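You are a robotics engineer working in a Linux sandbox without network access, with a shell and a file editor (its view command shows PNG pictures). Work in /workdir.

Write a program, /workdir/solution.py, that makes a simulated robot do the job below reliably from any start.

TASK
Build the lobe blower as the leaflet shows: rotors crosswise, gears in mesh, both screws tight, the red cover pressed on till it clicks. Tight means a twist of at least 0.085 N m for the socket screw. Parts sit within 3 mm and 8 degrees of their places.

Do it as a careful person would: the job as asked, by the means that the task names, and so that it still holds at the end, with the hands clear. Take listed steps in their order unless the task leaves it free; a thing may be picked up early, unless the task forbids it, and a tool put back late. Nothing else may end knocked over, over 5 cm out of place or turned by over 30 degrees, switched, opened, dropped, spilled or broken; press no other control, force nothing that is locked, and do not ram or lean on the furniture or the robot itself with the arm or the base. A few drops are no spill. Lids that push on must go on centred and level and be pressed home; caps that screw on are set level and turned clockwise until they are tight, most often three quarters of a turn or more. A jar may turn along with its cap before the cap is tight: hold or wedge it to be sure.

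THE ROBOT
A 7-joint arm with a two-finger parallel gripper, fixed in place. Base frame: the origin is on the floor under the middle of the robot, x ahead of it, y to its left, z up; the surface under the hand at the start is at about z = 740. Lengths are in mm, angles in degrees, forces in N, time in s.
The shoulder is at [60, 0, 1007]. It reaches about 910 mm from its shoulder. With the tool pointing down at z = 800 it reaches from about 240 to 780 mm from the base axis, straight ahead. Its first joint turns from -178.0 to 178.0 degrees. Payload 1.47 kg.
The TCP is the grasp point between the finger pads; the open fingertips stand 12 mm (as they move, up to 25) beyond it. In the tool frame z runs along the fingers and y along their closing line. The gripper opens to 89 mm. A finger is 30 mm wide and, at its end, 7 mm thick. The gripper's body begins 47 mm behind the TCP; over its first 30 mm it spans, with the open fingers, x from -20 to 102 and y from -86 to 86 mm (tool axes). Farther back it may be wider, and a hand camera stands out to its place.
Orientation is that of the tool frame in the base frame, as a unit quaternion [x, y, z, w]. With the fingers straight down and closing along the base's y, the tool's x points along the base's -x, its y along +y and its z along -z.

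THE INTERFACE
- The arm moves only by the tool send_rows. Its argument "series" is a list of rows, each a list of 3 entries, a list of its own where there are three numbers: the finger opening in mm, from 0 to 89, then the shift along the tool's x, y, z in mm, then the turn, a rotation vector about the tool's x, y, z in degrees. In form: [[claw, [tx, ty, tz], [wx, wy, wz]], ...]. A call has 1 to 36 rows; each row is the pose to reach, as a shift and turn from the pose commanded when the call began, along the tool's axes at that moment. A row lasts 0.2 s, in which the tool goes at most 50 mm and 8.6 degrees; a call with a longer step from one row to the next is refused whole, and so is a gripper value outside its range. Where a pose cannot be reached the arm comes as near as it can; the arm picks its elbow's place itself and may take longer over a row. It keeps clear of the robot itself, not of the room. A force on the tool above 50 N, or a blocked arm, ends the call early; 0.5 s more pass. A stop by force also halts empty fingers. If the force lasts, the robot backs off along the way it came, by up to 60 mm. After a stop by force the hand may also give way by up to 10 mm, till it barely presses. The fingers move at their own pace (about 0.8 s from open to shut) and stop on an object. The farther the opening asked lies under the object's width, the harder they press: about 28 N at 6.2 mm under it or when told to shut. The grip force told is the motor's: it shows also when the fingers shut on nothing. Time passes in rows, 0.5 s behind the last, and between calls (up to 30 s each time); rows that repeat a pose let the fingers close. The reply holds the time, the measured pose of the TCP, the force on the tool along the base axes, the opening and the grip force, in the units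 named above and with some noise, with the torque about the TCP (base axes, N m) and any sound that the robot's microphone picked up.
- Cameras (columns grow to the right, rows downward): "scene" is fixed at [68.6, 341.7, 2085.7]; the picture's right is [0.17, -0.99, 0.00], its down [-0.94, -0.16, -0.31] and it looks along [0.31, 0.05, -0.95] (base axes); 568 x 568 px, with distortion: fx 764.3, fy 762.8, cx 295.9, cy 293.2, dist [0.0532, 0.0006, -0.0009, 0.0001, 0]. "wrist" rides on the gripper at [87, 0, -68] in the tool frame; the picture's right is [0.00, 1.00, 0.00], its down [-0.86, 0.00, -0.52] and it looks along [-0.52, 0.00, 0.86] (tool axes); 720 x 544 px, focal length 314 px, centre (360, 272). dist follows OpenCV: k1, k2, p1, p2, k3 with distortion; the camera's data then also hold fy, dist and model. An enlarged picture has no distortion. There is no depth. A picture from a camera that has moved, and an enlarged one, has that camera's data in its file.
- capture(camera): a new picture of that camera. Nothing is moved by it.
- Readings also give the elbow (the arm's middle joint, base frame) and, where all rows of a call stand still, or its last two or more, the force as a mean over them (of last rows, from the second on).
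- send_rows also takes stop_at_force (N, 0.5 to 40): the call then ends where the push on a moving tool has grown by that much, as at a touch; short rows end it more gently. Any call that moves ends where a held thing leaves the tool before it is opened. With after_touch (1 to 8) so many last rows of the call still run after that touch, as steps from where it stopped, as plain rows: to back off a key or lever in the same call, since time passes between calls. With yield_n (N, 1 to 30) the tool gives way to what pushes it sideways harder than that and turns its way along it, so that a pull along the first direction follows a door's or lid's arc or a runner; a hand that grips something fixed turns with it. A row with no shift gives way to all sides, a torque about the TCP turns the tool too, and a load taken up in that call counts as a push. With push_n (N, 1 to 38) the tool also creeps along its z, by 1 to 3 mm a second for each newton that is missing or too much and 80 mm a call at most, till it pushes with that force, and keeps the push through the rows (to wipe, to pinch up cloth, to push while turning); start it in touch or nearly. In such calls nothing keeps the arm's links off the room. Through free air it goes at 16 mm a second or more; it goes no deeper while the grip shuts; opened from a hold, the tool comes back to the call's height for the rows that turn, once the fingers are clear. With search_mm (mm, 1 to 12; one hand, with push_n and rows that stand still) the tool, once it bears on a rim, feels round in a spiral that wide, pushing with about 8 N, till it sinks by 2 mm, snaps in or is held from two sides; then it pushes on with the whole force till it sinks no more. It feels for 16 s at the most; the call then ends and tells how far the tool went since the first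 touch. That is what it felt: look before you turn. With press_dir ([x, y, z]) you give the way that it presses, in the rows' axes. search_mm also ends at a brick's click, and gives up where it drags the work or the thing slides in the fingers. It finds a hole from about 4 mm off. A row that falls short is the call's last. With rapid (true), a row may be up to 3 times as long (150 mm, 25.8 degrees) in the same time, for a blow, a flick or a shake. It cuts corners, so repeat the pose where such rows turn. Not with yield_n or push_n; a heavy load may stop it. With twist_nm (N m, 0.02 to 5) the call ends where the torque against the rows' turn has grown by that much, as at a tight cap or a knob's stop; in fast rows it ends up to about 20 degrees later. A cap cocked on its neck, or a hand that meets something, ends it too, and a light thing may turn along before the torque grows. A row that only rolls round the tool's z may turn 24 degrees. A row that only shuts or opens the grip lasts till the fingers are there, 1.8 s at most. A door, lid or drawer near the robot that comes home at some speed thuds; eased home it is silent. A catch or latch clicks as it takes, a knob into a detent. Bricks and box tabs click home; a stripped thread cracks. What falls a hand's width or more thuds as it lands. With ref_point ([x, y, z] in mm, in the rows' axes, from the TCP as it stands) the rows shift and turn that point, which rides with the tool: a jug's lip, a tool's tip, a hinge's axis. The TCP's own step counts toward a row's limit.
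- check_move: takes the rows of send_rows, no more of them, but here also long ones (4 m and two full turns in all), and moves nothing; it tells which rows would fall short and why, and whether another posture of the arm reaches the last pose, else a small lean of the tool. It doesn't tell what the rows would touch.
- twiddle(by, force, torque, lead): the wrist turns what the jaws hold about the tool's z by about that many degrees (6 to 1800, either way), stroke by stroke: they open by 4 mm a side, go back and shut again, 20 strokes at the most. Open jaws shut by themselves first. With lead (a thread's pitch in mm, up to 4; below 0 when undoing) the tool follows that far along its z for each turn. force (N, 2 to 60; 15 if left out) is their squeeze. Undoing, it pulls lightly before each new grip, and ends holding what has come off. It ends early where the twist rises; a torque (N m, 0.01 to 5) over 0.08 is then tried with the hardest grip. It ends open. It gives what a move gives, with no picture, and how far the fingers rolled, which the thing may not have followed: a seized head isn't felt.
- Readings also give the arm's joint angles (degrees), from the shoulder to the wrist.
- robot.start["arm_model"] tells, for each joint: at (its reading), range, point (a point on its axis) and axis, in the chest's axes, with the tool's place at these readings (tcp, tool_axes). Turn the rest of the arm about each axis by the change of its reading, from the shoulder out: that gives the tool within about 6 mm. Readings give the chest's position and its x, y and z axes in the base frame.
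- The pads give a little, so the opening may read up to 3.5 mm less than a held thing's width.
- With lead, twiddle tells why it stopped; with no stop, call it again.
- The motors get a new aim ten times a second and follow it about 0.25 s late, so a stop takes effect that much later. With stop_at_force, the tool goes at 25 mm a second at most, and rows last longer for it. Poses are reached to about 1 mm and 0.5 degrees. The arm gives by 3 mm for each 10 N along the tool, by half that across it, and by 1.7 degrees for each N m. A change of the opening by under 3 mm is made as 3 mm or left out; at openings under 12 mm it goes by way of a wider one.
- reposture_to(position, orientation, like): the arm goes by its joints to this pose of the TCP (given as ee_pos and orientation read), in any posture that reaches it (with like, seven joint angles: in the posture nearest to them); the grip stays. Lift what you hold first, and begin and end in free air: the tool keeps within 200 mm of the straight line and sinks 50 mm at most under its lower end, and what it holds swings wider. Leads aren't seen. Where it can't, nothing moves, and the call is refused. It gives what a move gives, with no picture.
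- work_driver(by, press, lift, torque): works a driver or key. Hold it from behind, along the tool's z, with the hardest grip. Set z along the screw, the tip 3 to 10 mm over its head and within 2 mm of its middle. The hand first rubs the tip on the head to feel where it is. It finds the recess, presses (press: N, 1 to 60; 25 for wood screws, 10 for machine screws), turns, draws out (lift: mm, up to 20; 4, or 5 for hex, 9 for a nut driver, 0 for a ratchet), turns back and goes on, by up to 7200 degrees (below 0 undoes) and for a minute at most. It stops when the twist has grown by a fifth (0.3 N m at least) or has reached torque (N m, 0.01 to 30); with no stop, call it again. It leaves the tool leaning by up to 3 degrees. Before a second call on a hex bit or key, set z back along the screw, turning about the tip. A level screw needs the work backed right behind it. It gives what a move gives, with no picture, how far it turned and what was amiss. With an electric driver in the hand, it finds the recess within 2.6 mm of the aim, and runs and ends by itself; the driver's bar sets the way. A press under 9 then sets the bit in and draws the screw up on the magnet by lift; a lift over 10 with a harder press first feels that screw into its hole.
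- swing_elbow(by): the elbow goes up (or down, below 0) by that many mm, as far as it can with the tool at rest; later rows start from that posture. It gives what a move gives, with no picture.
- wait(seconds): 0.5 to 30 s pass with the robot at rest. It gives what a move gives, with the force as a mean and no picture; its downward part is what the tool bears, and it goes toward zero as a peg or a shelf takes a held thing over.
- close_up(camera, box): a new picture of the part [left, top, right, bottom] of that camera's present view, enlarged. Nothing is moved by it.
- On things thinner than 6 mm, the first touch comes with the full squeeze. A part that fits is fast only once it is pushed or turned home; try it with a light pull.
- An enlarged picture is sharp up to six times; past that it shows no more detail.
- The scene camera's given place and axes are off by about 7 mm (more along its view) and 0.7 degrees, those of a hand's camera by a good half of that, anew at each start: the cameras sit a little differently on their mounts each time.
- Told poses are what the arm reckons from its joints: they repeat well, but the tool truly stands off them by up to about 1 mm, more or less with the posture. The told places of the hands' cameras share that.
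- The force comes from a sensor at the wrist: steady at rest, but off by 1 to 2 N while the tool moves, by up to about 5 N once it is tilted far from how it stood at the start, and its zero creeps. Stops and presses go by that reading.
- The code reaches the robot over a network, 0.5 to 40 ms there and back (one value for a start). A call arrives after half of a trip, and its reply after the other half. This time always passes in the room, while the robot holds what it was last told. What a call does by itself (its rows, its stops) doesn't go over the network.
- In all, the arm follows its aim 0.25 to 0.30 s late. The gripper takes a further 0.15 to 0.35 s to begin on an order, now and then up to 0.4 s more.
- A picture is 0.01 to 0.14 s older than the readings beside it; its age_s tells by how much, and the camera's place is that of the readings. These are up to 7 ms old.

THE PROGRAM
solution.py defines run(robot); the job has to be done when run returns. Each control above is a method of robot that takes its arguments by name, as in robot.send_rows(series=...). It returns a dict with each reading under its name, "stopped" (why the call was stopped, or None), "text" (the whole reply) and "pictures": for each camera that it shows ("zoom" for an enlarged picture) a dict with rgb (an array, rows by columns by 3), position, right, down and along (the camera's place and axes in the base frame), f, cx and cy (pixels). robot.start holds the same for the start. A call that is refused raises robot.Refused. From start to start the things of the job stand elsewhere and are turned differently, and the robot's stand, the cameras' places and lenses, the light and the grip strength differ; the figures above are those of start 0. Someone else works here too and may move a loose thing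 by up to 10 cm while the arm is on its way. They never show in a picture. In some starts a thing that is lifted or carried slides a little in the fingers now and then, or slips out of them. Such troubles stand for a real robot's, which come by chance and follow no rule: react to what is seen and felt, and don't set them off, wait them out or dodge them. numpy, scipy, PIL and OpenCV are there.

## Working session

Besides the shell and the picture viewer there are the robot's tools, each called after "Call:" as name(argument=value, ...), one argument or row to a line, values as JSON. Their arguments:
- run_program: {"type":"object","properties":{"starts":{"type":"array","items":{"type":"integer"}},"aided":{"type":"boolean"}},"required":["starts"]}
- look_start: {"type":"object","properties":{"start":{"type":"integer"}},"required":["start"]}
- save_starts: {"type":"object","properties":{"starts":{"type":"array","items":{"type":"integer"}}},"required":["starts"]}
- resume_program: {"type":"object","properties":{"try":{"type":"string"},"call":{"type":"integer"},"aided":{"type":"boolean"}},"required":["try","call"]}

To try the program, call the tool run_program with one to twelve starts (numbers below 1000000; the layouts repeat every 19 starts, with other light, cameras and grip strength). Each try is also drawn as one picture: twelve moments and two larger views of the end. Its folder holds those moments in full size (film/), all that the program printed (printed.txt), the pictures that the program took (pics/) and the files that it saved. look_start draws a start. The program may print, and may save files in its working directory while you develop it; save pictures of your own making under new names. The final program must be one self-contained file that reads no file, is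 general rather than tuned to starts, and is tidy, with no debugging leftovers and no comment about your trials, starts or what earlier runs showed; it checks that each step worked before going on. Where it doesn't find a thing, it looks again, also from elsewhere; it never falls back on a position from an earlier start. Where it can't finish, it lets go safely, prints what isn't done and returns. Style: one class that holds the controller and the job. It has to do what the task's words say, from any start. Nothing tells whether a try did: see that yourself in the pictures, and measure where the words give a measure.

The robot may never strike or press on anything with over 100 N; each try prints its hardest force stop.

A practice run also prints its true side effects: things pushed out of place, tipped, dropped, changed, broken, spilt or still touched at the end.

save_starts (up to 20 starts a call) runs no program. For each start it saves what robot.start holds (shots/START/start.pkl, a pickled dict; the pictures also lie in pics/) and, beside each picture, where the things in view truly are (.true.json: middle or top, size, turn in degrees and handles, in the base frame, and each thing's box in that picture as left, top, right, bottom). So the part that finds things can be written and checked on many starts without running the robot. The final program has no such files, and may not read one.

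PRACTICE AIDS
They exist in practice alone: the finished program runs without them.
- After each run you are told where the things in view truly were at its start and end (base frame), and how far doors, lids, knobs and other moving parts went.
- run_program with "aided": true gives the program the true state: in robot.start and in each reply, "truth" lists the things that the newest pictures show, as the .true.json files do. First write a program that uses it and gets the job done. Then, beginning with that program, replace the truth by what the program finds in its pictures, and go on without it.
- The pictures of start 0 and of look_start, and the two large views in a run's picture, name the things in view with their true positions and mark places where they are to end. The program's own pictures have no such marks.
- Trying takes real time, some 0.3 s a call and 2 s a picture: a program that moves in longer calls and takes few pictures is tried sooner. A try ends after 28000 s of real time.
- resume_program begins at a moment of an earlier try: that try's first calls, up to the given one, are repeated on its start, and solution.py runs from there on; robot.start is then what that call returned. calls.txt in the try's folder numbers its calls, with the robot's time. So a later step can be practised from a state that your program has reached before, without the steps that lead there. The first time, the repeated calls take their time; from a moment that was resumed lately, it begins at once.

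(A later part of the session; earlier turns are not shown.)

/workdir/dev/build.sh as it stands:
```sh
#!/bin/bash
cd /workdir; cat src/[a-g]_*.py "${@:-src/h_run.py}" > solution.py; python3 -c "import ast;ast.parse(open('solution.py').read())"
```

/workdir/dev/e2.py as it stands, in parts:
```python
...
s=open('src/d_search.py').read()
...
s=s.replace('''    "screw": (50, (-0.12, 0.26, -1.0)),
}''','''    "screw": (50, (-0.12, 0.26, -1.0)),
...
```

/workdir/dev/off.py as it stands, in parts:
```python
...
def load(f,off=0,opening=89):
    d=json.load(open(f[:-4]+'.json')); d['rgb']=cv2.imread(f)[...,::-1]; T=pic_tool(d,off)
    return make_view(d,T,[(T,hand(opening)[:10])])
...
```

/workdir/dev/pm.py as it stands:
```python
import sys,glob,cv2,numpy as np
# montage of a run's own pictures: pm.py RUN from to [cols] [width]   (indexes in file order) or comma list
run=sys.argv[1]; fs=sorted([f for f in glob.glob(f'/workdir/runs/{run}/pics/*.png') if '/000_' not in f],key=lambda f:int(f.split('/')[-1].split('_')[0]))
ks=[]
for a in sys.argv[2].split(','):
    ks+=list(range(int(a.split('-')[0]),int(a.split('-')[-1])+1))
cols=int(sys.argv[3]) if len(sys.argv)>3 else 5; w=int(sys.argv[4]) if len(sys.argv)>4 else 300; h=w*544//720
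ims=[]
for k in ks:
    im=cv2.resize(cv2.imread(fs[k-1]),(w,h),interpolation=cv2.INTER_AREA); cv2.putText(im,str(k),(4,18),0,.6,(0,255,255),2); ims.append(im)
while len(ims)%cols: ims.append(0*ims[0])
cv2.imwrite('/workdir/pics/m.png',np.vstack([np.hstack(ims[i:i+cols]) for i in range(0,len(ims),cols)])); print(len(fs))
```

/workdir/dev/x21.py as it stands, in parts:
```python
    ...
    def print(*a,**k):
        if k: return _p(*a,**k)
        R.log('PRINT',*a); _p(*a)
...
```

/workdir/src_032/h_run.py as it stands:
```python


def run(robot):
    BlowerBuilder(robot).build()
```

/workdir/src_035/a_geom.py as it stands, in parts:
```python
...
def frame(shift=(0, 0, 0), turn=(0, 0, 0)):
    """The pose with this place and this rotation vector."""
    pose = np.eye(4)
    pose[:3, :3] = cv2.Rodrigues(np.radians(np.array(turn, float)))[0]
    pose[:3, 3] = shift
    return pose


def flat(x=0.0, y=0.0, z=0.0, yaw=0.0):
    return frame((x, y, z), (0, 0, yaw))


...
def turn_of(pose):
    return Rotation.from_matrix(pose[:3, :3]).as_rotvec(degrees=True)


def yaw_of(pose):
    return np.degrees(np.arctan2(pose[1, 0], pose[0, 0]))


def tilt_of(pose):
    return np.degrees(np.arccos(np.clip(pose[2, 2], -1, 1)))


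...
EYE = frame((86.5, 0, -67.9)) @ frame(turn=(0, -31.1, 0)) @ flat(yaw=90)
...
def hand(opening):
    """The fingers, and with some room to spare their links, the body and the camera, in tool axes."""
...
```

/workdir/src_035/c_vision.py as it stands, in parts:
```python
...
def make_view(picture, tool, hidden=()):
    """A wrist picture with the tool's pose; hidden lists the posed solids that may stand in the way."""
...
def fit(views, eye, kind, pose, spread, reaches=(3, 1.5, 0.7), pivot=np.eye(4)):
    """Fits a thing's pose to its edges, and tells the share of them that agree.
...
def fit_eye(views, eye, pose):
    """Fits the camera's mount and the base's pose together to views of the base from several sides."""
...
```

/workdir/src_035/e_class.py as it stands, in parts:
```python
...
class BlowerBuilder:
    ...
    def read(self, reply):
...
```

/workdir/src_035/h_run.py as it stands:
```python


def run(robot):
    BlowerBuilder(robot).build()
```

View /workdir/pics/m.png

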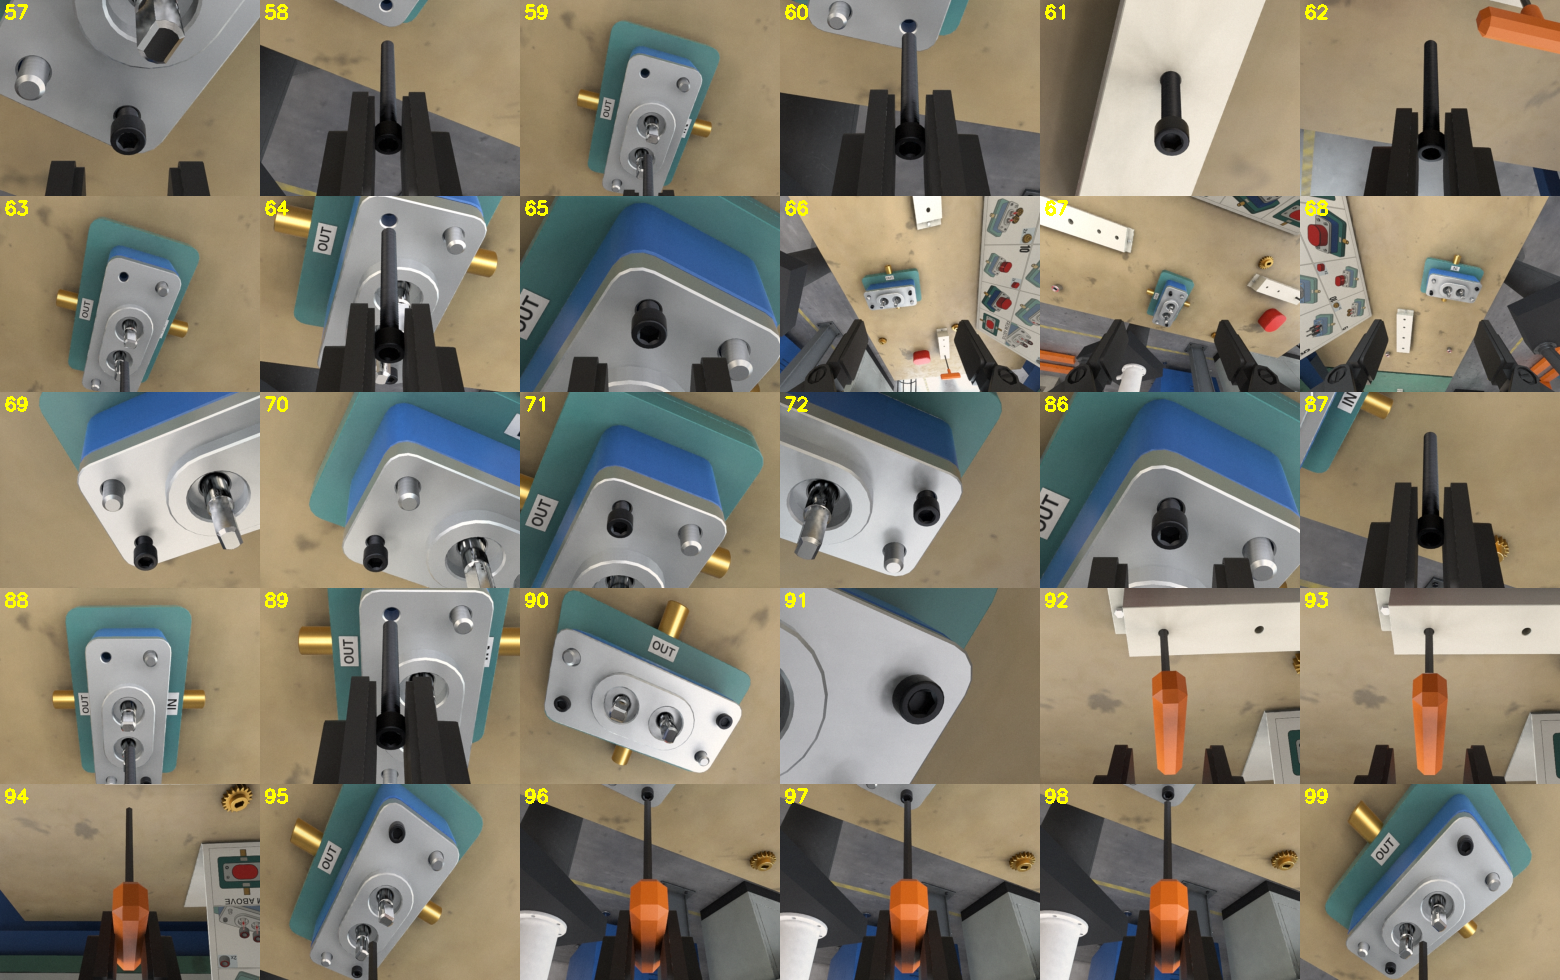

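```bash
cd /workdir; grep -n "capture\|close_up" runs/035_start101/calls.txt | awk '{printf "%d:%s@%s ", NR, $1, $2}' | sed 's/[0-9]*:\([0-9]*\)@/\1@/g' | cut -c1-1100; python3 dev/pm.py 035_start101 33-50 6 260; dev/build.sh dev/log.py
```

```text
1:4@4.5 2:6@6.5 3:9@9.3 4:12@14.4 5:15@17.3 6:18@25.4 7:21@33.6 8:24@37.3 9:27@41.0 10:30@44.7 11:33@48.4 12:36@51.7 13:39@54.2 14:42@57.1 15:45@63.4 16:48@65.7 17:51@87.0 18:62@102.5 19:65@106.8 20:69@112.7 21:122@175.9 22:132@190.7 23:135@195.1 24:139@200.8 25:194@265.3 26:204@278.6 27:207@282.4 28:211@288.5 29:262@347.3 30:271@360.5 31:274@365.4 32:278@371.1 33:322@422.3 34:334@440.8 35:337@446.2 36:341@450.2 37:368@483.6 38:371@486.1 39:372@486.4 40:376@489.6 41:379@492.0 42:380@492.4 43:386@498.1 44:387@498.4 45:390@502.0 46:393@505.3 47:396@509.6 48:399@523.1 49:402@526.3 50:405@530.4 51:408@534.5 52:411@560.0 53:421@574.4 54:423@577.1 55:427@581.0 56:451@610.3 57:454@613.4 58:464@626.1 59:466@629.9 60:470@635.0 61:511@680.8 62:514@684.0 63:527@700.0 64:529@705.5 65:532@709.8 66:573@755.5 67:575@757.9 68:584@773.2 69:586@776.0 70:589@778.5 71:622@816.3 72:624@819.4 73:631@829.5 74:633@832.9 75:636@836.7 76:795@1071.0 77:809@1088.2 78:811@1092.3 79:815@1097.1 80:974@1331.9 81:984@1343.4 82:986@1347.9 83:989@1352.7 84:1019@1393.4 85:1022@1396.9 86:1051@1433.1 87:1055@1438.8 88:10
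118
```

View /workdir/pics/m.png

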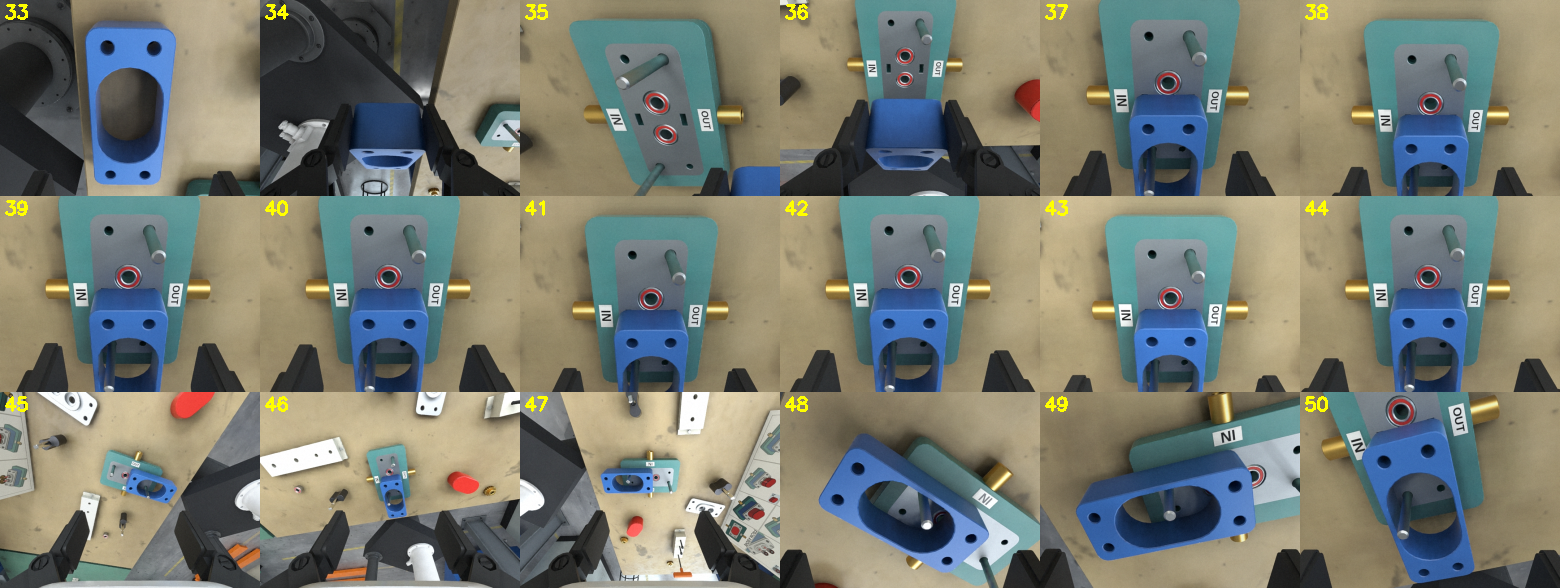

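```bash
cd /workdir; for r in runs/02[89]_* runs/03[0-4]_*; do [ -f $r/log.txt ] && echo "$r CLRT $(grep -c 'CLRT' $r/log.txt) CLRF $(grep -c CLRF $r/log.txt) F $(grep -c 'measure_grip F' $r/log.txt)"; done; grep -h CLRF runs/02[89]_*/log.txt runs/03[0-4]_*/log.txt | cut -c1-220; echo; cat runs/02[89]_*/log.txt runs/032_*/log.txt | grep CLRT | python3 -c "
import sys,re,numpy as np
a=[max(eval(re.search(r'pic \d+ (\[.*?\])',l).group(1))) for l in sys.stdin]; print(len(a),np.sort(a)[:25])"; python3 dev/pm.py 035_start101 33,34,36,52,53 5 310; cat runs/035_start101/pics/*_zoom.json | head -c 600
```

```text
runs/028_start32 CLRT 18 CLRF 0 F 0
runs/028_start37 CLRT 17 CLRF 0 F 0
runs/028_start38 CLRT 25 CLRF 0 F 0
runs/028_start39 CLRT 19 CLRF 0 F 0
runs/028_start42 CLRT 20 CLRF 0 F 0
runs/029_start40 CLRT 19 CLRF 0 F 0
runs/029_start41 CLRT 18 CLRF 0 F 0
runs/029_start43 CLRT 17 CLRF 0 F 0
runs/029_start44 CLRT 20 CLRF 0 F 0
runs/030_start44 CLRT 0 CLRF 0 F 0
runs/031_start44 CLRT 0 CLRF 0 F 0
runs/032_start45 CLRT 18 CLRF 0 F 0
runs/032_start46 CLRT 15 CLRF 0 F 1
runs/032_start47 CLRT 26 CLRF 0 F 0
runs/032_start48 CLRT 17 CLRF 0 F 0
runs/032_start49 CLRT 18 CLRF 0 F 0
runs/033_start46 CLRT 0 CLRF 0 F 0
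runs/034_start46 CLRT 1 CLRF 0 F 0

267 [0.58 0.59 0.59 0.64 0.65 0.66 0.66 0.67 0.67 0.67 0.68 0.68 0.68 0.68
 0.69 0.69 0.7  0.7  0.71 0.72 0.72 0.72 0.73 0.73 0.74]
118
{"position": [271.9, 381.0, 996.4], "right": [0.6042, 0.7968, -0.0013], "down": [0.6809, -0.5156, 0.52], "along": [0.4137, -0.315, -0.8541], "f": 687.6, "cx": 340.3, "cy": 530.8, "age_s": 0.126}{"position": [311.3, 257.1, 960.8], "right": [-0.9914, 0.131, 0.0014], "down": [0.1129, 0.8491, 0.5162], "along": [0.0664, 0.5118, -0.8565], "f": 548.3, "cx": 338.1, "cy": 412.8, "age_s": 0.119}{"position": [402.3, 309.8, 960.9], "right": [-0.3851, -0.9229, 0.001], "down": [-0.7899, 0.3301, 0.5169], "along": [-0.4773, 0.1983, -0.8561], "f": 655.9, "cx": 349.5, "cy": 416.4, "age_s": 0.131}{"position": [3
```

View /workdir/pics/m.png

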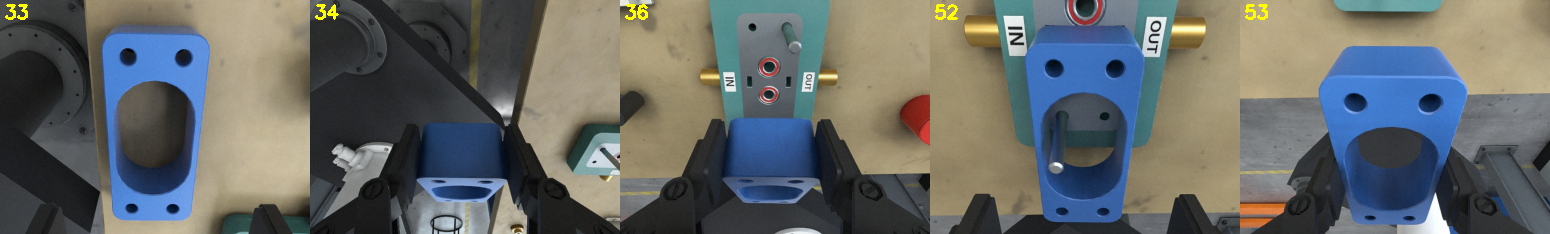

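```bash
cd /workdir; cat dev/off.py | head -40; cat > dev/re.py <<'E'
import os; os.environ['OMP_NUM_THREADS']='1'
import glob,json,sys,cv2
exec(compile(''.join(open(f).read() for f in sorted(glob.glob('/workdir/src/[a-g]_*.py'))),'src','exec'))
np.set_printoptions(precision=2,suppress=True,linewidth=200)
def pics(run):
    return sorted([f for f in glob.glob(f'/workdir/runs/{run}/pics/*.png') if '/000_' not in f],key=lambda f:int(f.split('/')[-1].split('_')[0]))
def rview(run,k):
    f=pics(run)[k-1]; p=json.load(open(f[:-4]+'.json')); p['rgb']=cv2.imread(f)[...,::-1]
    told=frame(p['position'],Rotation.from_matrix(np.c_[p['right'],p['down'],p['along']]).as_rotvec(degrees=True))@inv(EYE)
    return make_view(p,told,[(told,hand(89)[:10])])
def calib(run,x,y,yaw,ks=range(7,17)):
    V=[rview(run,k) for k in ks]; pose=fit([rview(run,6)],EYE,'base',flat(x,y,740,yaw),(8,8,4,.5,.5,3),(8,5,3,1.5,.7))[0]
    return fit_eye(V,EYE,pose)
E
cat > /tmp/c.py <<'E'
exec(open('/workdir/dev/re.py').read())
for run,b in (('035_start103',(437,336,42)),('035_start101',(323,340,-137)),('035_start100',(457,210,26)),('035_start102',(504,306,70))):
    eye,pose,err=calib(run,*b); print(run,pose[:3,3],yaw_of(pose),tilt_of(pose),err,eye[:3,3]-EYE[:3,3],turn_of(eye@inv(EYE)))
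    p=json.load(open(f'/workdir/runs/{run}/pics/000_wrist.json')); print(p['position'])
E
python3 /tmp/c.py; grep -h "calibrate" runs/02[89]_*/log.txt runs/032_*/log.txt | cut -c1-200
```

```text
"""offline helpers"""
import sys,glob,json,time,pickle,os
for _f in ('a_geom','b_models','c_vision','d_search'):
    if os.path.exists(f'/workdir/src/{_f}.py'): exec(compile(open(f'/workdir/src/{_f}.py').read(),_f,'exec'))
np.set_printoptions(precision=2,suppress=True,linewidth=200)
NAMES={'blower base plate':'base','rotor casing':'casing','head plate':'head plate','sealed bearing':'bearing','dowel pin':'dowel','lobe rotor':'rotor','timing gear':'gear','socket screw':'screw','gear cover':'cover'}
def truth_things(L):
    return [(NAMES[t['name']],flat(t['centre'][0],t['centre'][1],t['foot_top_z'][0],t['yaw'])) for t in L if t['name'] in NAMES]
def pic_tool(d,off=0):
    C=np.eye(4); u,_,vt=np.linalg.svd(np.array([d['right'],d['down'],d['along']]).T); C[:3,:3]=u@vt; C[:3,3]=np.array(d['position'])-off
    return C@inv(EYE)
def load(f,off=0,opening=89):
    d=json.load(open(f[:-4]+'.json')); d['rgb']=cv2.imread(f)[...,::-1]; T=pic_tool(d,off)
    return make_view(d,T,[(T,hand(opening)[:10])])
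def rgb_of(v): return np.clip(np.exp(v.log)-20,0,255).astype(np.uint8)
def draw(v,eye,kind,pose,im=None,crop=0,reach=.7):
    im=rgb_of(v).copy() if im is None else im; t=trace(v,eye,kind,pose,reach)
    if t:
        uv=project(v,inv(pose)@v.tool@eye,t.points); ok=(abs(misses(t,eye,pose))<.4)&(t.weights>.4)
        for p,o in zip(uv,ok): cv2.circle(im,tuple(np.round(p*16).astype(int)),24,(0,255,0) if o else (255,0,255),-1,cv2.LINE_AA,4)
    if crop:
        uv=project(v,inv(pose)@v.tool@eye,corners(MODELS[kind].solids).reshape(-1,3)); c=(uv.min(0)+uv.max(0))/2; h=min(np.ptp(uv,axis=0).max()*.55+4,400)
        k=crop/(2*h); im=cv2.warpAffine(im,np.array([[k,0,crop/2-k*c[0]],[0,k,crop/2-k*c[1]]]),(crop,crop),flags=cv2.INTER_AREA)
    return im
def sheet(ims,cols,fn='/workdir/pics/m.png'):
    h=max(i.shape[0] for i in ims);w=max(i.shape[1] for i in ims); W=np.zeros((h*((len(ims)+cols-1)//cols),w*cols,3),np.uint8)
    for j,i in enumerate(ims): W[j//cols*h:j//cols*h+i.shape[0],j%cols*w:j%cols*w+i.shape[1]]=i
    cv2.imwrite(fn,W[...,::-1])
def label(im,t): return cv2.putText(im,t,(3,13),0,.45,(255,255,0),1,cv2.LINE_AA)
def xyz(T): return np.r_[T[:3,3],yaw_of(T),tilt_of(T)]
def layout(i):
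    T={}
    for f in glob.glob(f'/workdir/shots/{i}/pics/*.true.json'):
        d=json.load(open(f)); d=d if isinstance(d,list) else d['things']
        for t in d: T[(t['name'],tuple(t['centre']))]=t
    return truth_things(T.values())
def ctx(run):
    f=open(f'/workdir/runs/{run}/ctx.pkl','rb'); L=[]
    try:
        while 1: L.append(pickle.load(f))
035_start103 [437.8  336.38 738.22] 41.93740463493548 0.17599937795155363 0.13088468781572193 [ 1.44 -0.91  2.87] [ 0.31  0.41 -0.14]
[341.0, 320.8, 1094.0]
035_start101 [321.62 340.97 739.49] -136.77812867218918 0.12494712606643164 0.11573009105139188 [-0.91 -3.   -1.52] [-0.19 -0.01 -0.23]
[384.8, 248.5, 1064.1]
035_start100 [455.42 209.95 738.52] 26.483442216187903 0.019134120059929254 0.11093396211473767 [ 2.65 -0.62  1.05] [-0.39 -0.45  0.13]
[95.3, 379.6, 1094.6]
035_start102 [501.81 305.48 738.8 ] 69.8629276223326 0.08764270116548678 0.10325047732829944 [-1.35  2.2  -4.34] [ 0.   -0.06  0.08]
[434.6, 35.8, 1107.0]
   48   72.9    calibrate [-4.48  1.93  7.74] [0.08 0.05 0.22] base [652.8  334.06 739.48 -36.3    0.  ]TRUE d=[ 0.2 -0.1  0. ] dyaw=0.3 tilt=0/0.0 z=[ 0. 25.] 
   49   65.5    calibrate [-0.08 -0.56 -1.57] [ 0.17 -0.19  0.04] base [312.26 321.71 740.    30.63   0.  ]TRUE d=[-0.3 -0.7 -0.5] dyaw=0.4 tilt=0/0.0 z=[ 0. 25.] 
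   45   68.1    calibrate [ 2.05 -2.68 -2.88] [-0.21  0.06  0.1 ] base [444.93 297.04 740.07 -46.24   0.  ]TRUE d=[ 0.1 -0.  -0.6] dyaw=0.2 tilt=0/0.0 z=[ 0. 25.] 
   47   68.6    calibrate [-3.53  4.93  6.08] [-0.39 -0.04 -0.07] base [ 456.47  295.    738.77 -157.36    0.  ]TRUE d=[1.5 0.  0.7] dyaw=-0.6 tilt=0/0.0 z=[ 0. 25.] 
   48   75.1    calibrate [ 2.14  2.89 -1.95] [ 0.02 -0.4   0.05] base [468.72  -6.03 740.72  96.3    0.  ]TRUE d=[ 0.3  0.  -1.2] dyaw=-0.3 tilt=0/0.0 z=[ 0. 25.] 
   38   59.4    calibrate [-5.84  1.17  2.05] [ 0.48 -0.68 -0.34] base [ 448.21  282.9   740.26 -108.02    0.  ]TRUE d=[ 0.8  0.1 -0.8] dyaw=0.0 tilt=0/0.0 z=[ 0. 25.] 
   48   73.2    calibrate [ 4.09  4.02 -1.84] [-0.1  -0.19 -0.03] base [504.14 224.11 739.91 -46.29   0.  ]TRUE d=[-0.1 -0.1 -0.4] dyaw=0.3 tilt=0/0.0 z=[ 0. 25.] 
   42   65.0    calibrate [-1.36  3.13 -4.02] [ 0.7  -0.33 -0.27] base [ 456.26  210.43  740.15 -153.56    0.  ]TRUE d=[ 0.7 -0.4 -0.7] dyaw=-0.4 tilt=0/0.0 z=[ 0. 25.] 
   44   69.5    calibrate [-3.09  0.58 -2.83] [-0.15 -0.08 -0.25] base [ 323.08  340.86  740.66 -136.85    0.  ]TRUE d=[-0.1 -0.9 -1.2] dyaw=-0.2 tilt=0/0.0 z=[ 0. 25.] 
   47   68.1    calibrate [ 1.08  0.62 -0.76] [-0.45  0.15  0.3 ] base [503.54 304.83 740.42  69.78   0.  ]TRUE d=[ 0.5  1.2 -0.9] dyaw=0.2 tilt=0/0.0 z=[ 0. 25.] 
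   47   69.9    calibrate [ 0.03 -0.32 -1.61] [0.   0.06 0.04] base [436.5  336.44 740.4   41.78   0.  ]TRUE d=[ 0.5 -0.4 -0.9] dyaw=0.2 tilt=0/0.0 z=[ 0. 25.] 
   47   68.8    calibrate [-3.12 -5.02  1.03] [0.36 0.27 0.39] base [428.89 187.14 740.02  41.4    0.  ]TRUE d=[ 0.1 -0.1 -0.5] dyaw=-0.4 tilt=0/0.0 z=[ 0. 25.] 
   47   69.2    calibrate [-3.67 -0.65  4.12] [-0.25 -0.33 -0.48] base [396.17 397.56 740.54 137.79   0.  ]TRUE d=[-0.2 -0.6 -1. ] dyaw=0.2 tilt=0/0.0 z=[ 0. 25.] 
   48   70.3    calibrate [ 4.78 -3.27 -5.37] [ 0.05 -0.   -0.12] base [495.47 350.65 740.49 129.23   0.  ]TRUE d=[-0.5  0.4 -1. ] dyaw=-0.2 tilt=0/0.0 z=[ 0. 25.] 
```

```bash
cd /workdir; cat dev/tab.py; python3 dev/tab.py 032; python3 dev/tab.py 029; python3 dev/tab.py 028
```

```text
import sys,re,glob
for run in sys.argv[1:]:
  for d in sorted(glob.glob('/workdir/runs/%s*'%run)):
    out=[];cur=None;ph=0
    for l in open(d+'/log.txt'):
        m=re.search(r'> (install|tighten|put_back) ?(.*)',l)
        if m: cur=[(m[2].strip() or m[1][:3])[:3] if m[1]=='install' else m[1][:3].upper()]; out.append(cur); ph=0
        if '> press_on' in l or '> park' in l and cur and cur[0]!='PUT': ph=1
        if 'choose_grasp' in l: ph=0
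        m=re.search(r'press z (\S+) short (\S+)',l)
        if m and cur and not ph: cur.append(float(m[1]))
    print(d.split('/')[-1][4:],' '.join('%s%d'%(c[0],len(c)-1) for c in out))Traceback (most recent call last):
  File "/workdir/dev/tab.py", line 1, in <module>
    import sys,re,glob
  File "/workdir/dev/re.py", line 2, in <module>
    import glob,json,sys,cv2
    magic_check = re.compile('([*?[])')
AttributeError: module 're' has no attribute 'compile' (consider renaming '/workdir/dev/re.py' since it has the same name as the standard library module named 're' and prevents importing that standard library module)
Traceback (most recent call last):
  File "/workdir/dev/tab.py", line 1, in <module>
    import sys,re,glob
  File "/workdir/dev/re.py", line 2, in <module>
    import glob,json,sys,cv2
AttributeError: module 're' has no attribute 'compile' (consider renaming '/workdir/dev/re.py' since it has the same name as the standard library module named 're' and prevents importing that standard library module)
Traceback (most recent call last):
  File "/workdir/dev/tab.py", line 1, in <module>
    import sys,re,glob
  File "/workdir/dev/re.py", line 2, in <module>
    import glob,json,sys,cv2
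AttributeError: module 're' has no attribute 'compile' (consider renaming '/workdir/dev/re.py' since it has the same name as the standard library module named 're' and prevents importing that standard library module)
```

Call:
run_program(
  starts=[103],
  aided=true,
)

```text
start 103: the program ran to its end; ended at 1854 s after 1417 calls; force stops 0; side effects: none; picture: runs/036_start103/film.png
truly, at the start (base frame, mm): blower base plate middle [437.0, 336.0, 752.0], turned 42.0 degrees; rotor casing middle [264.0, 412.0, 758.0], turned -48.0 degrees; head plate middle [591.0, 196.0, 749.0], turned 53.0 degrees; sealed bearing middle [338.0, 434.0, 747.0], turned -5.0 degrees; sealed bearing middle [143.0, 518.0, 747.0], turned -123.0 degrees; dowel pin middle [375.0, 573.0, 781.0], turned -45.0 degrees; lobe rotor middle [228.0, 612.0, 785.0], turned 62.0 degrees; timing gear middle [721.0, 318.0, 748.0], turned -17.0 degrees; sealed bearing middle [283.0, 765.0, 747.0], turned -131.0 degrees; sealed bearing middle [163.0, 458.0, 747.0], turned -19.0 degrees; dowel pin middle [403.0, 544.0, 781.0], turned -45.0 degrees; lobe rotor middle [498.0, 466.0, 785.0], turned -130.0 degrees; timing gear middle [522.0, 87.0, 748.0], turned 158.0 degrees; socket screw middle [704.0, 258.0, 775.0], turned -45.0 degrees; socket screw middle [732.0, 230.0, 775.0], turned -45.0 degrees; gear cover middle [717.0, 99.0, 759.0], turned 51.0 degrees
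truly, at the end (base frame, mm): blower base plate middle [437.0, 337.0, 752.0], turned 42.0 degrees; rotor casing middle [437.0, 337.0, 783.0], turned -138.0 degrees; head plate middle [437.0, 336.0, 811.0], turned 41.0 degrees; dowel pin middle [487.0, 360.0, 786.0], turned -63.0 degrees; dowel pin middle [387.0, 312.0, 786.0], turned -93.0 degrees; socket screw middle [467.0, 383.0, 787.0], turned 122.0 degrees; gear cover middle [437.0, 336.0, 831.0], turned -139.0 degrees; leaflet middle [700.0, 569.0, 873.0], turned -42.0 degrees; hex key middle [777.0, 183.0, 802.0], turned 44.0 degrees
The blower is built.
```

```bash
cd /workdir; mv dev/re.py dev/replay.py; rm -rf dev/__pycache__; ls runs | tail -6; grep -n "PRINT\|calibrate\|STOP" runs/036_start103/log.txt | cut -c1-200; cat > dev/shorts.py <<'E'
import sys,re,glob
for run in sys.argv[1:]:
  for d in sorted(glob.glob('/workdir/runs/%s*'%run)):
    L=open(d+'/log.txt').read().split('\n'); out=[]; tab=''
    for i,l in enumerate(L):
        m=re.search(r'calibrate.*base \[\s*\S+\s+\S+\s+(\S+)',l)
        if m: tab=m[1]
        m=re.search(r'^(\s*\d+\s+\S+\s+)> press_on (\w+)',l)
        if m:
            P=[re.search(r'press z (\S+) short (\S+) F \[(.*?)\]',x) for x in L[i+1:i+8]]; P=[p for p in P if p][:2]
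            if len(P)==2: out.append('%s%.1f(%.0f)'%(m[2][0],float(P[1][2])-2.5,float(P[1][3].split()[-1])))
    print(d.split('/')[-1][4:],tab,' '.join(out))
E
python3 dev/shorts.py 028 029 032 033 034 036
```

```text
034_start46
035_start100
035_start101
035_start102
035_start103
036_start103
4:   42   62.3    calibrate [ 1.28 -1.38  2.08] [ 0.2   0.45 -0.25] base [437.09 337.09 739.72  42.01   0.  ]TRUE d=[-0.1 -1.1 -0.2] dyaw=-0.0 tilt=0/0.0 z=[ 0. 25.] 
130:  658  870.8        STOP send_rows stopped in row 10: the torque grew by the amount asked; the commanded pose is now the measured one F [0.0, 0.2, -0.5]
132:  664  880.5        STOP send_rows stopped in row 7: the torque grew by the amount asked; the commanded pose is now the measured one F [-0.5, -0.5, -0.6]
134:  670  889.8        STOP send_rows stopped in row 9: the torque grew by the amount asked; the commanded pose is now the measured one F [-0.2, 0.0, -0.6]
136:  676  898.9        STOP send_rows stopped in row 6: the torque grew by the amount asked; the commanded pose is now the measured one F [0.1, 0.4, 0.6]
165:  848 1144.2        STOP send_rows stopped in row 8: the torque grew by the amount asked; the commanded pose is now the measured one F [-0.3, -0.2, -0.4]
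168:  860 1163.0        STOP send_rows stopped in row 3: the torque grew by the amount asked; the commanded pose is now the measured one F [0.1, 0.1, 0.1]
170:  866 1170.7        STOP send_rows stopped in row 2: the torque grew by the amount asked; the commanded pose is now the measured one F [-0.2, -0.1, 0.2]
303: 1413 1849.2  PRINT The blower is built.
start32 739.48 
start37 740. 
start38 740.07 
start39 738.77 
start42 740.72 
start40 740.26 
start41 739.91 
start43 740.15 
start44 740.66 
start45 740.42 
start46 740.4 
start47 740.02 
start48 740.54 
start49 740.49 
start46  s5.3(7) s-0.6(6)
start46  
start103 739.72 b0.4(24) b0.5(39) d-0.2(33) d0.2(7) s6.1(8) s0.3(5) s6.2(6) s0.2(6) b0.3(40) b0.1(31) c-0.1(29)
```

```bash
cd /workdir; cat > /tmp/c.py <<'E'
exec(open('/workdir/dev/replay.py').read())
for run,b in (('035_start103',(437,336,42)),('036_start103',(437,336,42))):
    eye,pose,err=calib(run,*b); print(run,pose[:3,3],yaw_of(pose),tilt_of(pose),err,eye[:3,3]-EYE[:3,3],turn_of(eye@inv(EYE)))
E
python3 /tmp/c.py; cat > dev/shorts.py <<'E'
import sys,re,glob
for run in sys.argv[1:]:
  for d in sorted(glob.glob('/workdir/runs/%s*'%run)):
    L=open(d+'/log.txt').read().split('\n'); out=[]; tab=''; last=None
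    for l in L:
        m=re.search(r'calibrate.*base \[\s*\S+\s+\S+\s+(\S+)',l)
        if m: tab=m[1]
        m=re.search(r'> (install|tighten|put_back|press_on|press_home|run_down|spin|park) ?(\w*)',l)
        if m:
            if last: out.append(last)
            last=None; out.append('|'+m[2][:3] if m[1]=='install' else '')
        p=re.search(r'press z (\S+) short (\S+) F \[(.*?)\]',l)
        if p: last='%s(%.0f)'%(p[1],float(p[3].split()[-1]))
    print(d.split('/')[-1][4:],tab,' '.join(x for x in out+[last or ''] if x))
E
python3 dev/shorts.py 028 029 032 036; sed -n 5,45p runs/036_start103/log.txt | cut -c1-150
```

```text
035_start103 [437.8  336.38 738.22] 41.93740463493548 0.17599937795155363 0.13088468781572193 [ 1.44 -0.91  2.87] [ 0.31  0.41 -0.14]
036_start103 [437.85 336.34 739.1 ] 42.00836181317652 0.21841662150932387 0.12489238774291359 [ 1.2  -1.36  1.95] [ 0.21  0.47 -0.24]
start32 739.48 |bea 19.7(14) 25.2(26) |bea |bea 21.3(17) 25.0(36) |dow 9.8(23) 81.8(8) |dow 16.5(23) 81.6(31) |cas 24.8(9) |rot 12.8(7) |rot 12.5(8) |hea 61.2(14) |scr 22.8(10) |scr 22.5(9) 74.2(8) 76.5(8) 4.8(6) |bea 75.8(8) 86.4(24) |bea |bea 76.3(13) 86.2(29) |gea 86.6(9) |gea 86.7(8) |cov 70.2(16)
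start37 740. |bea 20.1(14) 25.1(26) |bea 21.8(16) 24.9(30) |dow 16.9(23) 81.3(31) |dow 8.7(21) 81.5(7) |cas 24.6(10) |rot 12.5(8) |rot 12.8(9) |hea 61.5(10) |scr 22.3(8) |scr 22.5(8) 76.1(7) 77.5(7) 4.1(6) |bea 76.2(13) 86.3(28) |bea 76.4(13) 84.3(30) |gea 86.7(8) |gea 87.1(8) |cov 72.8(16) 109.1(45)
start38 740.07 |bea 21.4(17) 24.9(33) |bea 20.8(16) 25.0(29) |dow 16.8(23) 81.2(32) |dow 14.6(22) 81.4(29) |cas 24.7(10) |rot 12.3(9) |rot 13.1(7) |hea 61.4(9) |scr 22.5(7) |scr 22.8(7) 74.0(6) 74.2(7) 4.7(6) |bea 76.0(15) 86.2(27) |bea |bea 76.2(14) 86.3(34) |gea 86.8(8) |gea 86.7(7) |cov 73.0(16) 109.2(47)
start39 738.77 |bea 21.3(16) 24.3(28) |bea |bea 20.6(15) 24.3(25) |dow 9.5(23) 80.7(8) |dow 17.7(23) 80.8(32) |cas 24.7(10) |rot 13.2(7) |rot 12.6(8) |hea 61.2(8) |scr 22.9(10) |scr 26.4(7) 77.0(8) 77.2(7) 3.9(7) |bea 76.1(15) 85.7(28) |bea 76.1(12) 85.5(24) |gea 86.7(7) |gea 87.4(10) |cov 72.1(16)
start42 740.72 |bea 20.2(15) 24.3(28) |bea 21.3(15) 24.2(31) |dow 9.5(24) 81.0(6) |dow 9.2(23) 81.0(8) |cas |cas 24.4(13) |rot 12.6(8) |rot 12.7(7) |hea 61.5(11) |scr 22.9(8) |scr 22.2(8) 76.4(7) 76.2(6) 4.9(7) |bea 75.6(11) 86.0(19) |bea 76.3(14) 85.2(-1) |gea 87.1(8) |gea 87.2(8) |cov 72.9(17) 108.6(44)
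start40 740.26 |bea 21.7(17) 25.0(27) |bea 21.2(17) 25.0(32) |dow 9.4(23) 81.6(8) |dow 9.7(23) 81.6(6) |cas 24.7(12) |rot 12.8(7) |rot 12.7(7) |hea 61.6(11) |scr 22.3(8) |scr 22.3(8) 76.4(8) 76.3(8) 4.7(6) |bea 76.2(13) 86.5(38) |bea 76.9(12) 87.0(24) |gea 87.8(8) |gea |gea 87.8(7) |cov 85.4(9) |cov 72.6(16) 109.2(44)
start41 739.91 |bea 20.4(14) 25.1(25) |bea 21.5(17) 25.0(36) |dow 9.6(24) 81.9(10) |dow 9.1(23) 81.9(6) |cas 24.8(15) |rot 12.9(9) |rot 12.3(9) |hea 60.9(15) |scr 22.2(8) |scr 22.7(9) 77.0(9) 75.7(7) 75.7(9) 4.5(5) |bea 79.1(12) 86.8(32) |bea 75.1(13) 86.5(29) |gea 87.4(8) |gea 87.9(8) |cov 73.0(15) 109.3(44)
start43 740.15 |bea 21.4(16) 24.9(33) |bea 19.8(12) 24.7(23) |dow 9.4(22) 81.3(8) |dow 16.6(23) 81.1(32) |cas 24.2(12) |rot 12.5(7) |rot 12.6(8) |hea 61.4(11) |scr 22.1(8) |scr 22.7(8) 74.0(8) 76.3(6) 4.8(5) |bea |bea 76.0(13) 86.7(28) |bea 76.1(12) 86.5(37) |gea 88.0(8) |gea 87.7(8) |cov 72.4(15) 109.1(44)
start44 740.66 |bea 19.8(11) 24.6(22) |bea 19.4(12) 24.5(21) |dow 9.8(23) 81.0(7) |dow 17.1(23) 80.8(32) |cas 24.6(13) |rot 14.3(8) |rot 12.5(8) |hea 61.7(10) |scr 22.3(8) |scr 22.5(9) 74.2(7) 76.7(8) 4.9(4) |bea 76.0(16) 86.1(40) |bea 75.5(12) 86.2(22) |gea 88.0(8) |gea 87.6(8) |cov 79.4(8) |cov 71.3(17)
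start45 740.42 |bea 21.6(16) 24.4(36) |bea 21.7(17) 24.3(33) |dow 9.7(23) 81.0(7) |dow 17.0(23) 81.0(34) |cas 24.4(14) |rot 13.1(9) |rot 12.7(8) |hea 62.0(12) |scr 23.1(7) |scr 22.6(9) 76.4(8) 76.0(7) 4.5(6) |bea 75.9(14) 86.0(27) |bea 76.4(12) 86.2(33) |gea 87.6(8) |gea 87.7(7) |cov 72.7(17) 108.6(45)
start46 740.4 |bea 21.5(15) 24.6(29) |bea 19.8(10) 24.9(20) |dow 9.5(24) 81.4(7) |dow 17.0(24) 81.3(31) |cas 24.4(9) |rot 16.1(10) |rot 12.5(8) |hea 61.3(10) |scr 22.2(8) |scr 24.4(9) 77.1(8) 83.0(8) 82.4(7) 79.8(9) 4.5(5) 78.4(9)
start47 740.02 |bea 21.4(15) 24.7(32) |bea 22.5(18) 24.7(35) |dow 9.8(23) 81.7(8) |dow 9.9(24) 81.3(8) |cas 24.2(14) |rot 12.7(8) |rot |rot 12.9(9) |hea 61.4(10) |scr 22.9(7) |scr 22.2(8) 76.4(8) 77.8(7) 4.7(5) |bea 75.9(13) 86.7(34) |bea 76.1(13) 86.5(28) |gea 90.0(7) |gea 89.5(9) |gea 89.7(8) 2.0(5) |gea 87.5(8) |gea 87.7(7) |cov 73.0(15) 108.9(44)
start48 740.54 |bea 21.5(18) 24.8(35) |bea 19.6(15) 24.8(24) |dow 16.2(24) 81.0(32) |dow 8.4(22) 81.5(6) |cas 24.7(10) |rot 12.8(8) |rot 12.8(8) |hea 61.7(12) |scr 22.5(7) |scr 21.7(8) 76.2(8) 75.9(7) 4.6(4) |bea |bea 76.1(16) 86.6(36) |bea 76.1(15) 86.6(41) |gea 88.1(8) |gea 87.7(8) |gea |cov 72.8(17) 109.1(45)
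start49 740.49 |bea 20.0(12) 24.8(22) |bea 21.7(16) 24.8(28) |dow 17.3(23) 81.3(32) |dow 16.9(23) 81.3(30) |cas 24.6(10) |rot 12.5(8) |rot 12.8(10) |hea 62.2(12) |scr 22.5(7) |scr 22.3(8) 73.9(8) 76.1(7) 4.7(5) |bea 76.6(14) 86.5(38) |bea 76.3(14) 86.4(41) |gea 87.8(8) |gea 87.7(8) |cov 73.1(16) 109.0(44)
start103 739.72 |bea 19.7(15) 25.4(24) |bea 20.4(9) 25.5(39) |dow 16.7(24) 81.8(33) |dow 9.1(24) 82.2(7) |cas 24.9(12) |rot 13.3(8) |rot 13.1(8) |hea 61.4(12) |scr 22.5(8) 84.1(8) 78.3(5) |scr 23.5(9) 84.2(6) 78.2(6) 76.1(8) 76.0(8) 4.9(5) |bea 76.3(14) 87.3(40) |bea 74.6(14) 87.1(31) |gea 87.6(8) |gea 87.5(8) |cov 72.9(18) 109.9(29)
   42   62.3  survey 
      base [437.09 337.09 739.72  42.01   0.  ] 
      leaflet [697.55 570.45 873.72 -41.6   55.  ] 
      dowel rack [341.15 608.85 739.72 134.8    0.  ] 
      screw rack [743.36 220.2  739.72 134.67   0.  ] 
      key [780.4  184.89 744.72  43.83   0.  ] 
      dowel [375.34 574.46 744.72 134.8    0.  ] 
      dowel [403.37 546.19 744.72 134.8    0.  ] 
      screw [732.82 230.87 744.72 134.67   0.  ] 
      screw [704.7  259.32 744.72 134.67   0.  ] 
      casing [264.71 412.74 739.72 131.97   0.  ] 
      cover [719.29  99.7  739.72  51.02   0.  ] 
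      head plate [592.32 196.55 739.72  53.73   0.  ] 
      rotor [498.83 468.51 739.72  49.44   0.  ] 
      rotor [228.04 613.58 739.72  62.02   0.  ] 
      gear [722.2  319.51 739.72  52.     0.  ] 
      gear [524.    88.11 739.72  26.1    0.  ] 
      bearing [282.49 767.09 739.72   0.     0.  ] 
      bearing [163.09 458.49 739.72   0.     0.  ] 
      bearing [142.91 518.91 739.72   0.     0.  ] 
      bearing [338.   436.   739.72   0.     0.  ]  cpu 24
   42   62.3  > install bearing
   42   62.3    choose_grasp bearing (22, 0, 15, 0) op 38 fits True tilt 0 pinch [ 0.  0. -6.] r 517 
   44   82.3    spot bearing True pic 17 [1.0, 0.94, 0.89] [338.05 435.32 739.7   -0.     0.  ] TRUE d=[-0.1 -1.3 -0.2] dyaw=0.0 tilt=0/0.0 z=[ 0. 15.
   57  100.2    measure_grip CLRT pic 18 [0.64, 0.9, 0.89] [-0.9  0.   0. ] [ 0.   0.2 -0. ] op 22.0 TRUE d=[ 0.2 -0.7  0.2] dyaw=0.0 tilt=0/0.1 z=[12
   59  102.9    spot base True pic 19 [1.0] [437.07 337.41 739.73  41.98   0.02] TRUE d=[-0.1 -1.4 -0.2] dyaw=0.0 tilt=0/0.0 z=[ 0. 25.] 
   62  107.7    measure_grip T pic 20 [0.93, 0.93, 0.93] [-0.  0.  0.] [-0.  0. -0.] op 22.0 TRUE d=[ 0.1 -0.3  0.8] dyaw=0.0 tilt=0/0.1 z=[36. 51.] 
   76  122.6    press z 21.2 short -1.3 F [-1.  -0.8  8.3]/13 op 22.0 
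   79  126.1    press z 19.7 short -0.3 F [-0.8 -1.3 14.8]/15 op 22.0 
   84  132.5    > press_on bearing
  105  159.3      press z 25.4 short -0.1 F [-0.1  0.1 17.4]/44 op 0.0 
  108  162.8      press z 25.4 short 2.9 F [-0.8 -1.1 23.9]/23 op 0.0 
  112  168.1  > install bearing
  112  168.1    choose_grasp bearing (22, 0, 120, 0) op 38 fits True tilt 0 pinch [ 0.  0. -6.] r 470 
  115  172.5    spot bearing True pic 21 [0.86] [162.82 458.86 739.64   0.     0.  ] TRUE d=[ 0.2 -0.9 -0.1] dyaw=0.0 tilt=0/0.0 z=[ 0. 15.] 
  125  187.4    measure_grip CLRT pic 22 [0.85, 0.95, 0.91] [-0.8  0.1  0. ] [ 0.  -0.1 -0. ] op 22.0 TRUE d=[ 0.4 -0.8  0.9] dyaw=0.0 tilt=0/0.2 z=[1
  127  191.1    spot base True pic 23 [0.97] [437.11 337.44 740.04  41.98   0.03] TRUE d=[-0.1 -1.4 -0.5] dyaw=0.0 tilt=0/0.0 z=[ 0. 25.] 
  130  196.2    measure_grip T pic 24 [0.94, 0.93, 0.93] [ 0. -0.  0.] [-0. -0.  0.] op 22.0 TRUE d=[ 0.4 -1.1  0.9] dyaw=0.0 tilt=0/0.3 z=[36. 51.] 
  139  206.2    press z 20.8 short -1.7 F [-0.9 -1.2  7.1]/13 op 22.0 
  140  207.4    press z 20.4 short 0.1 F [-2.9 -2.6  9.3]/15 op 22.0 
  145  213.8    > press_on bearing
```

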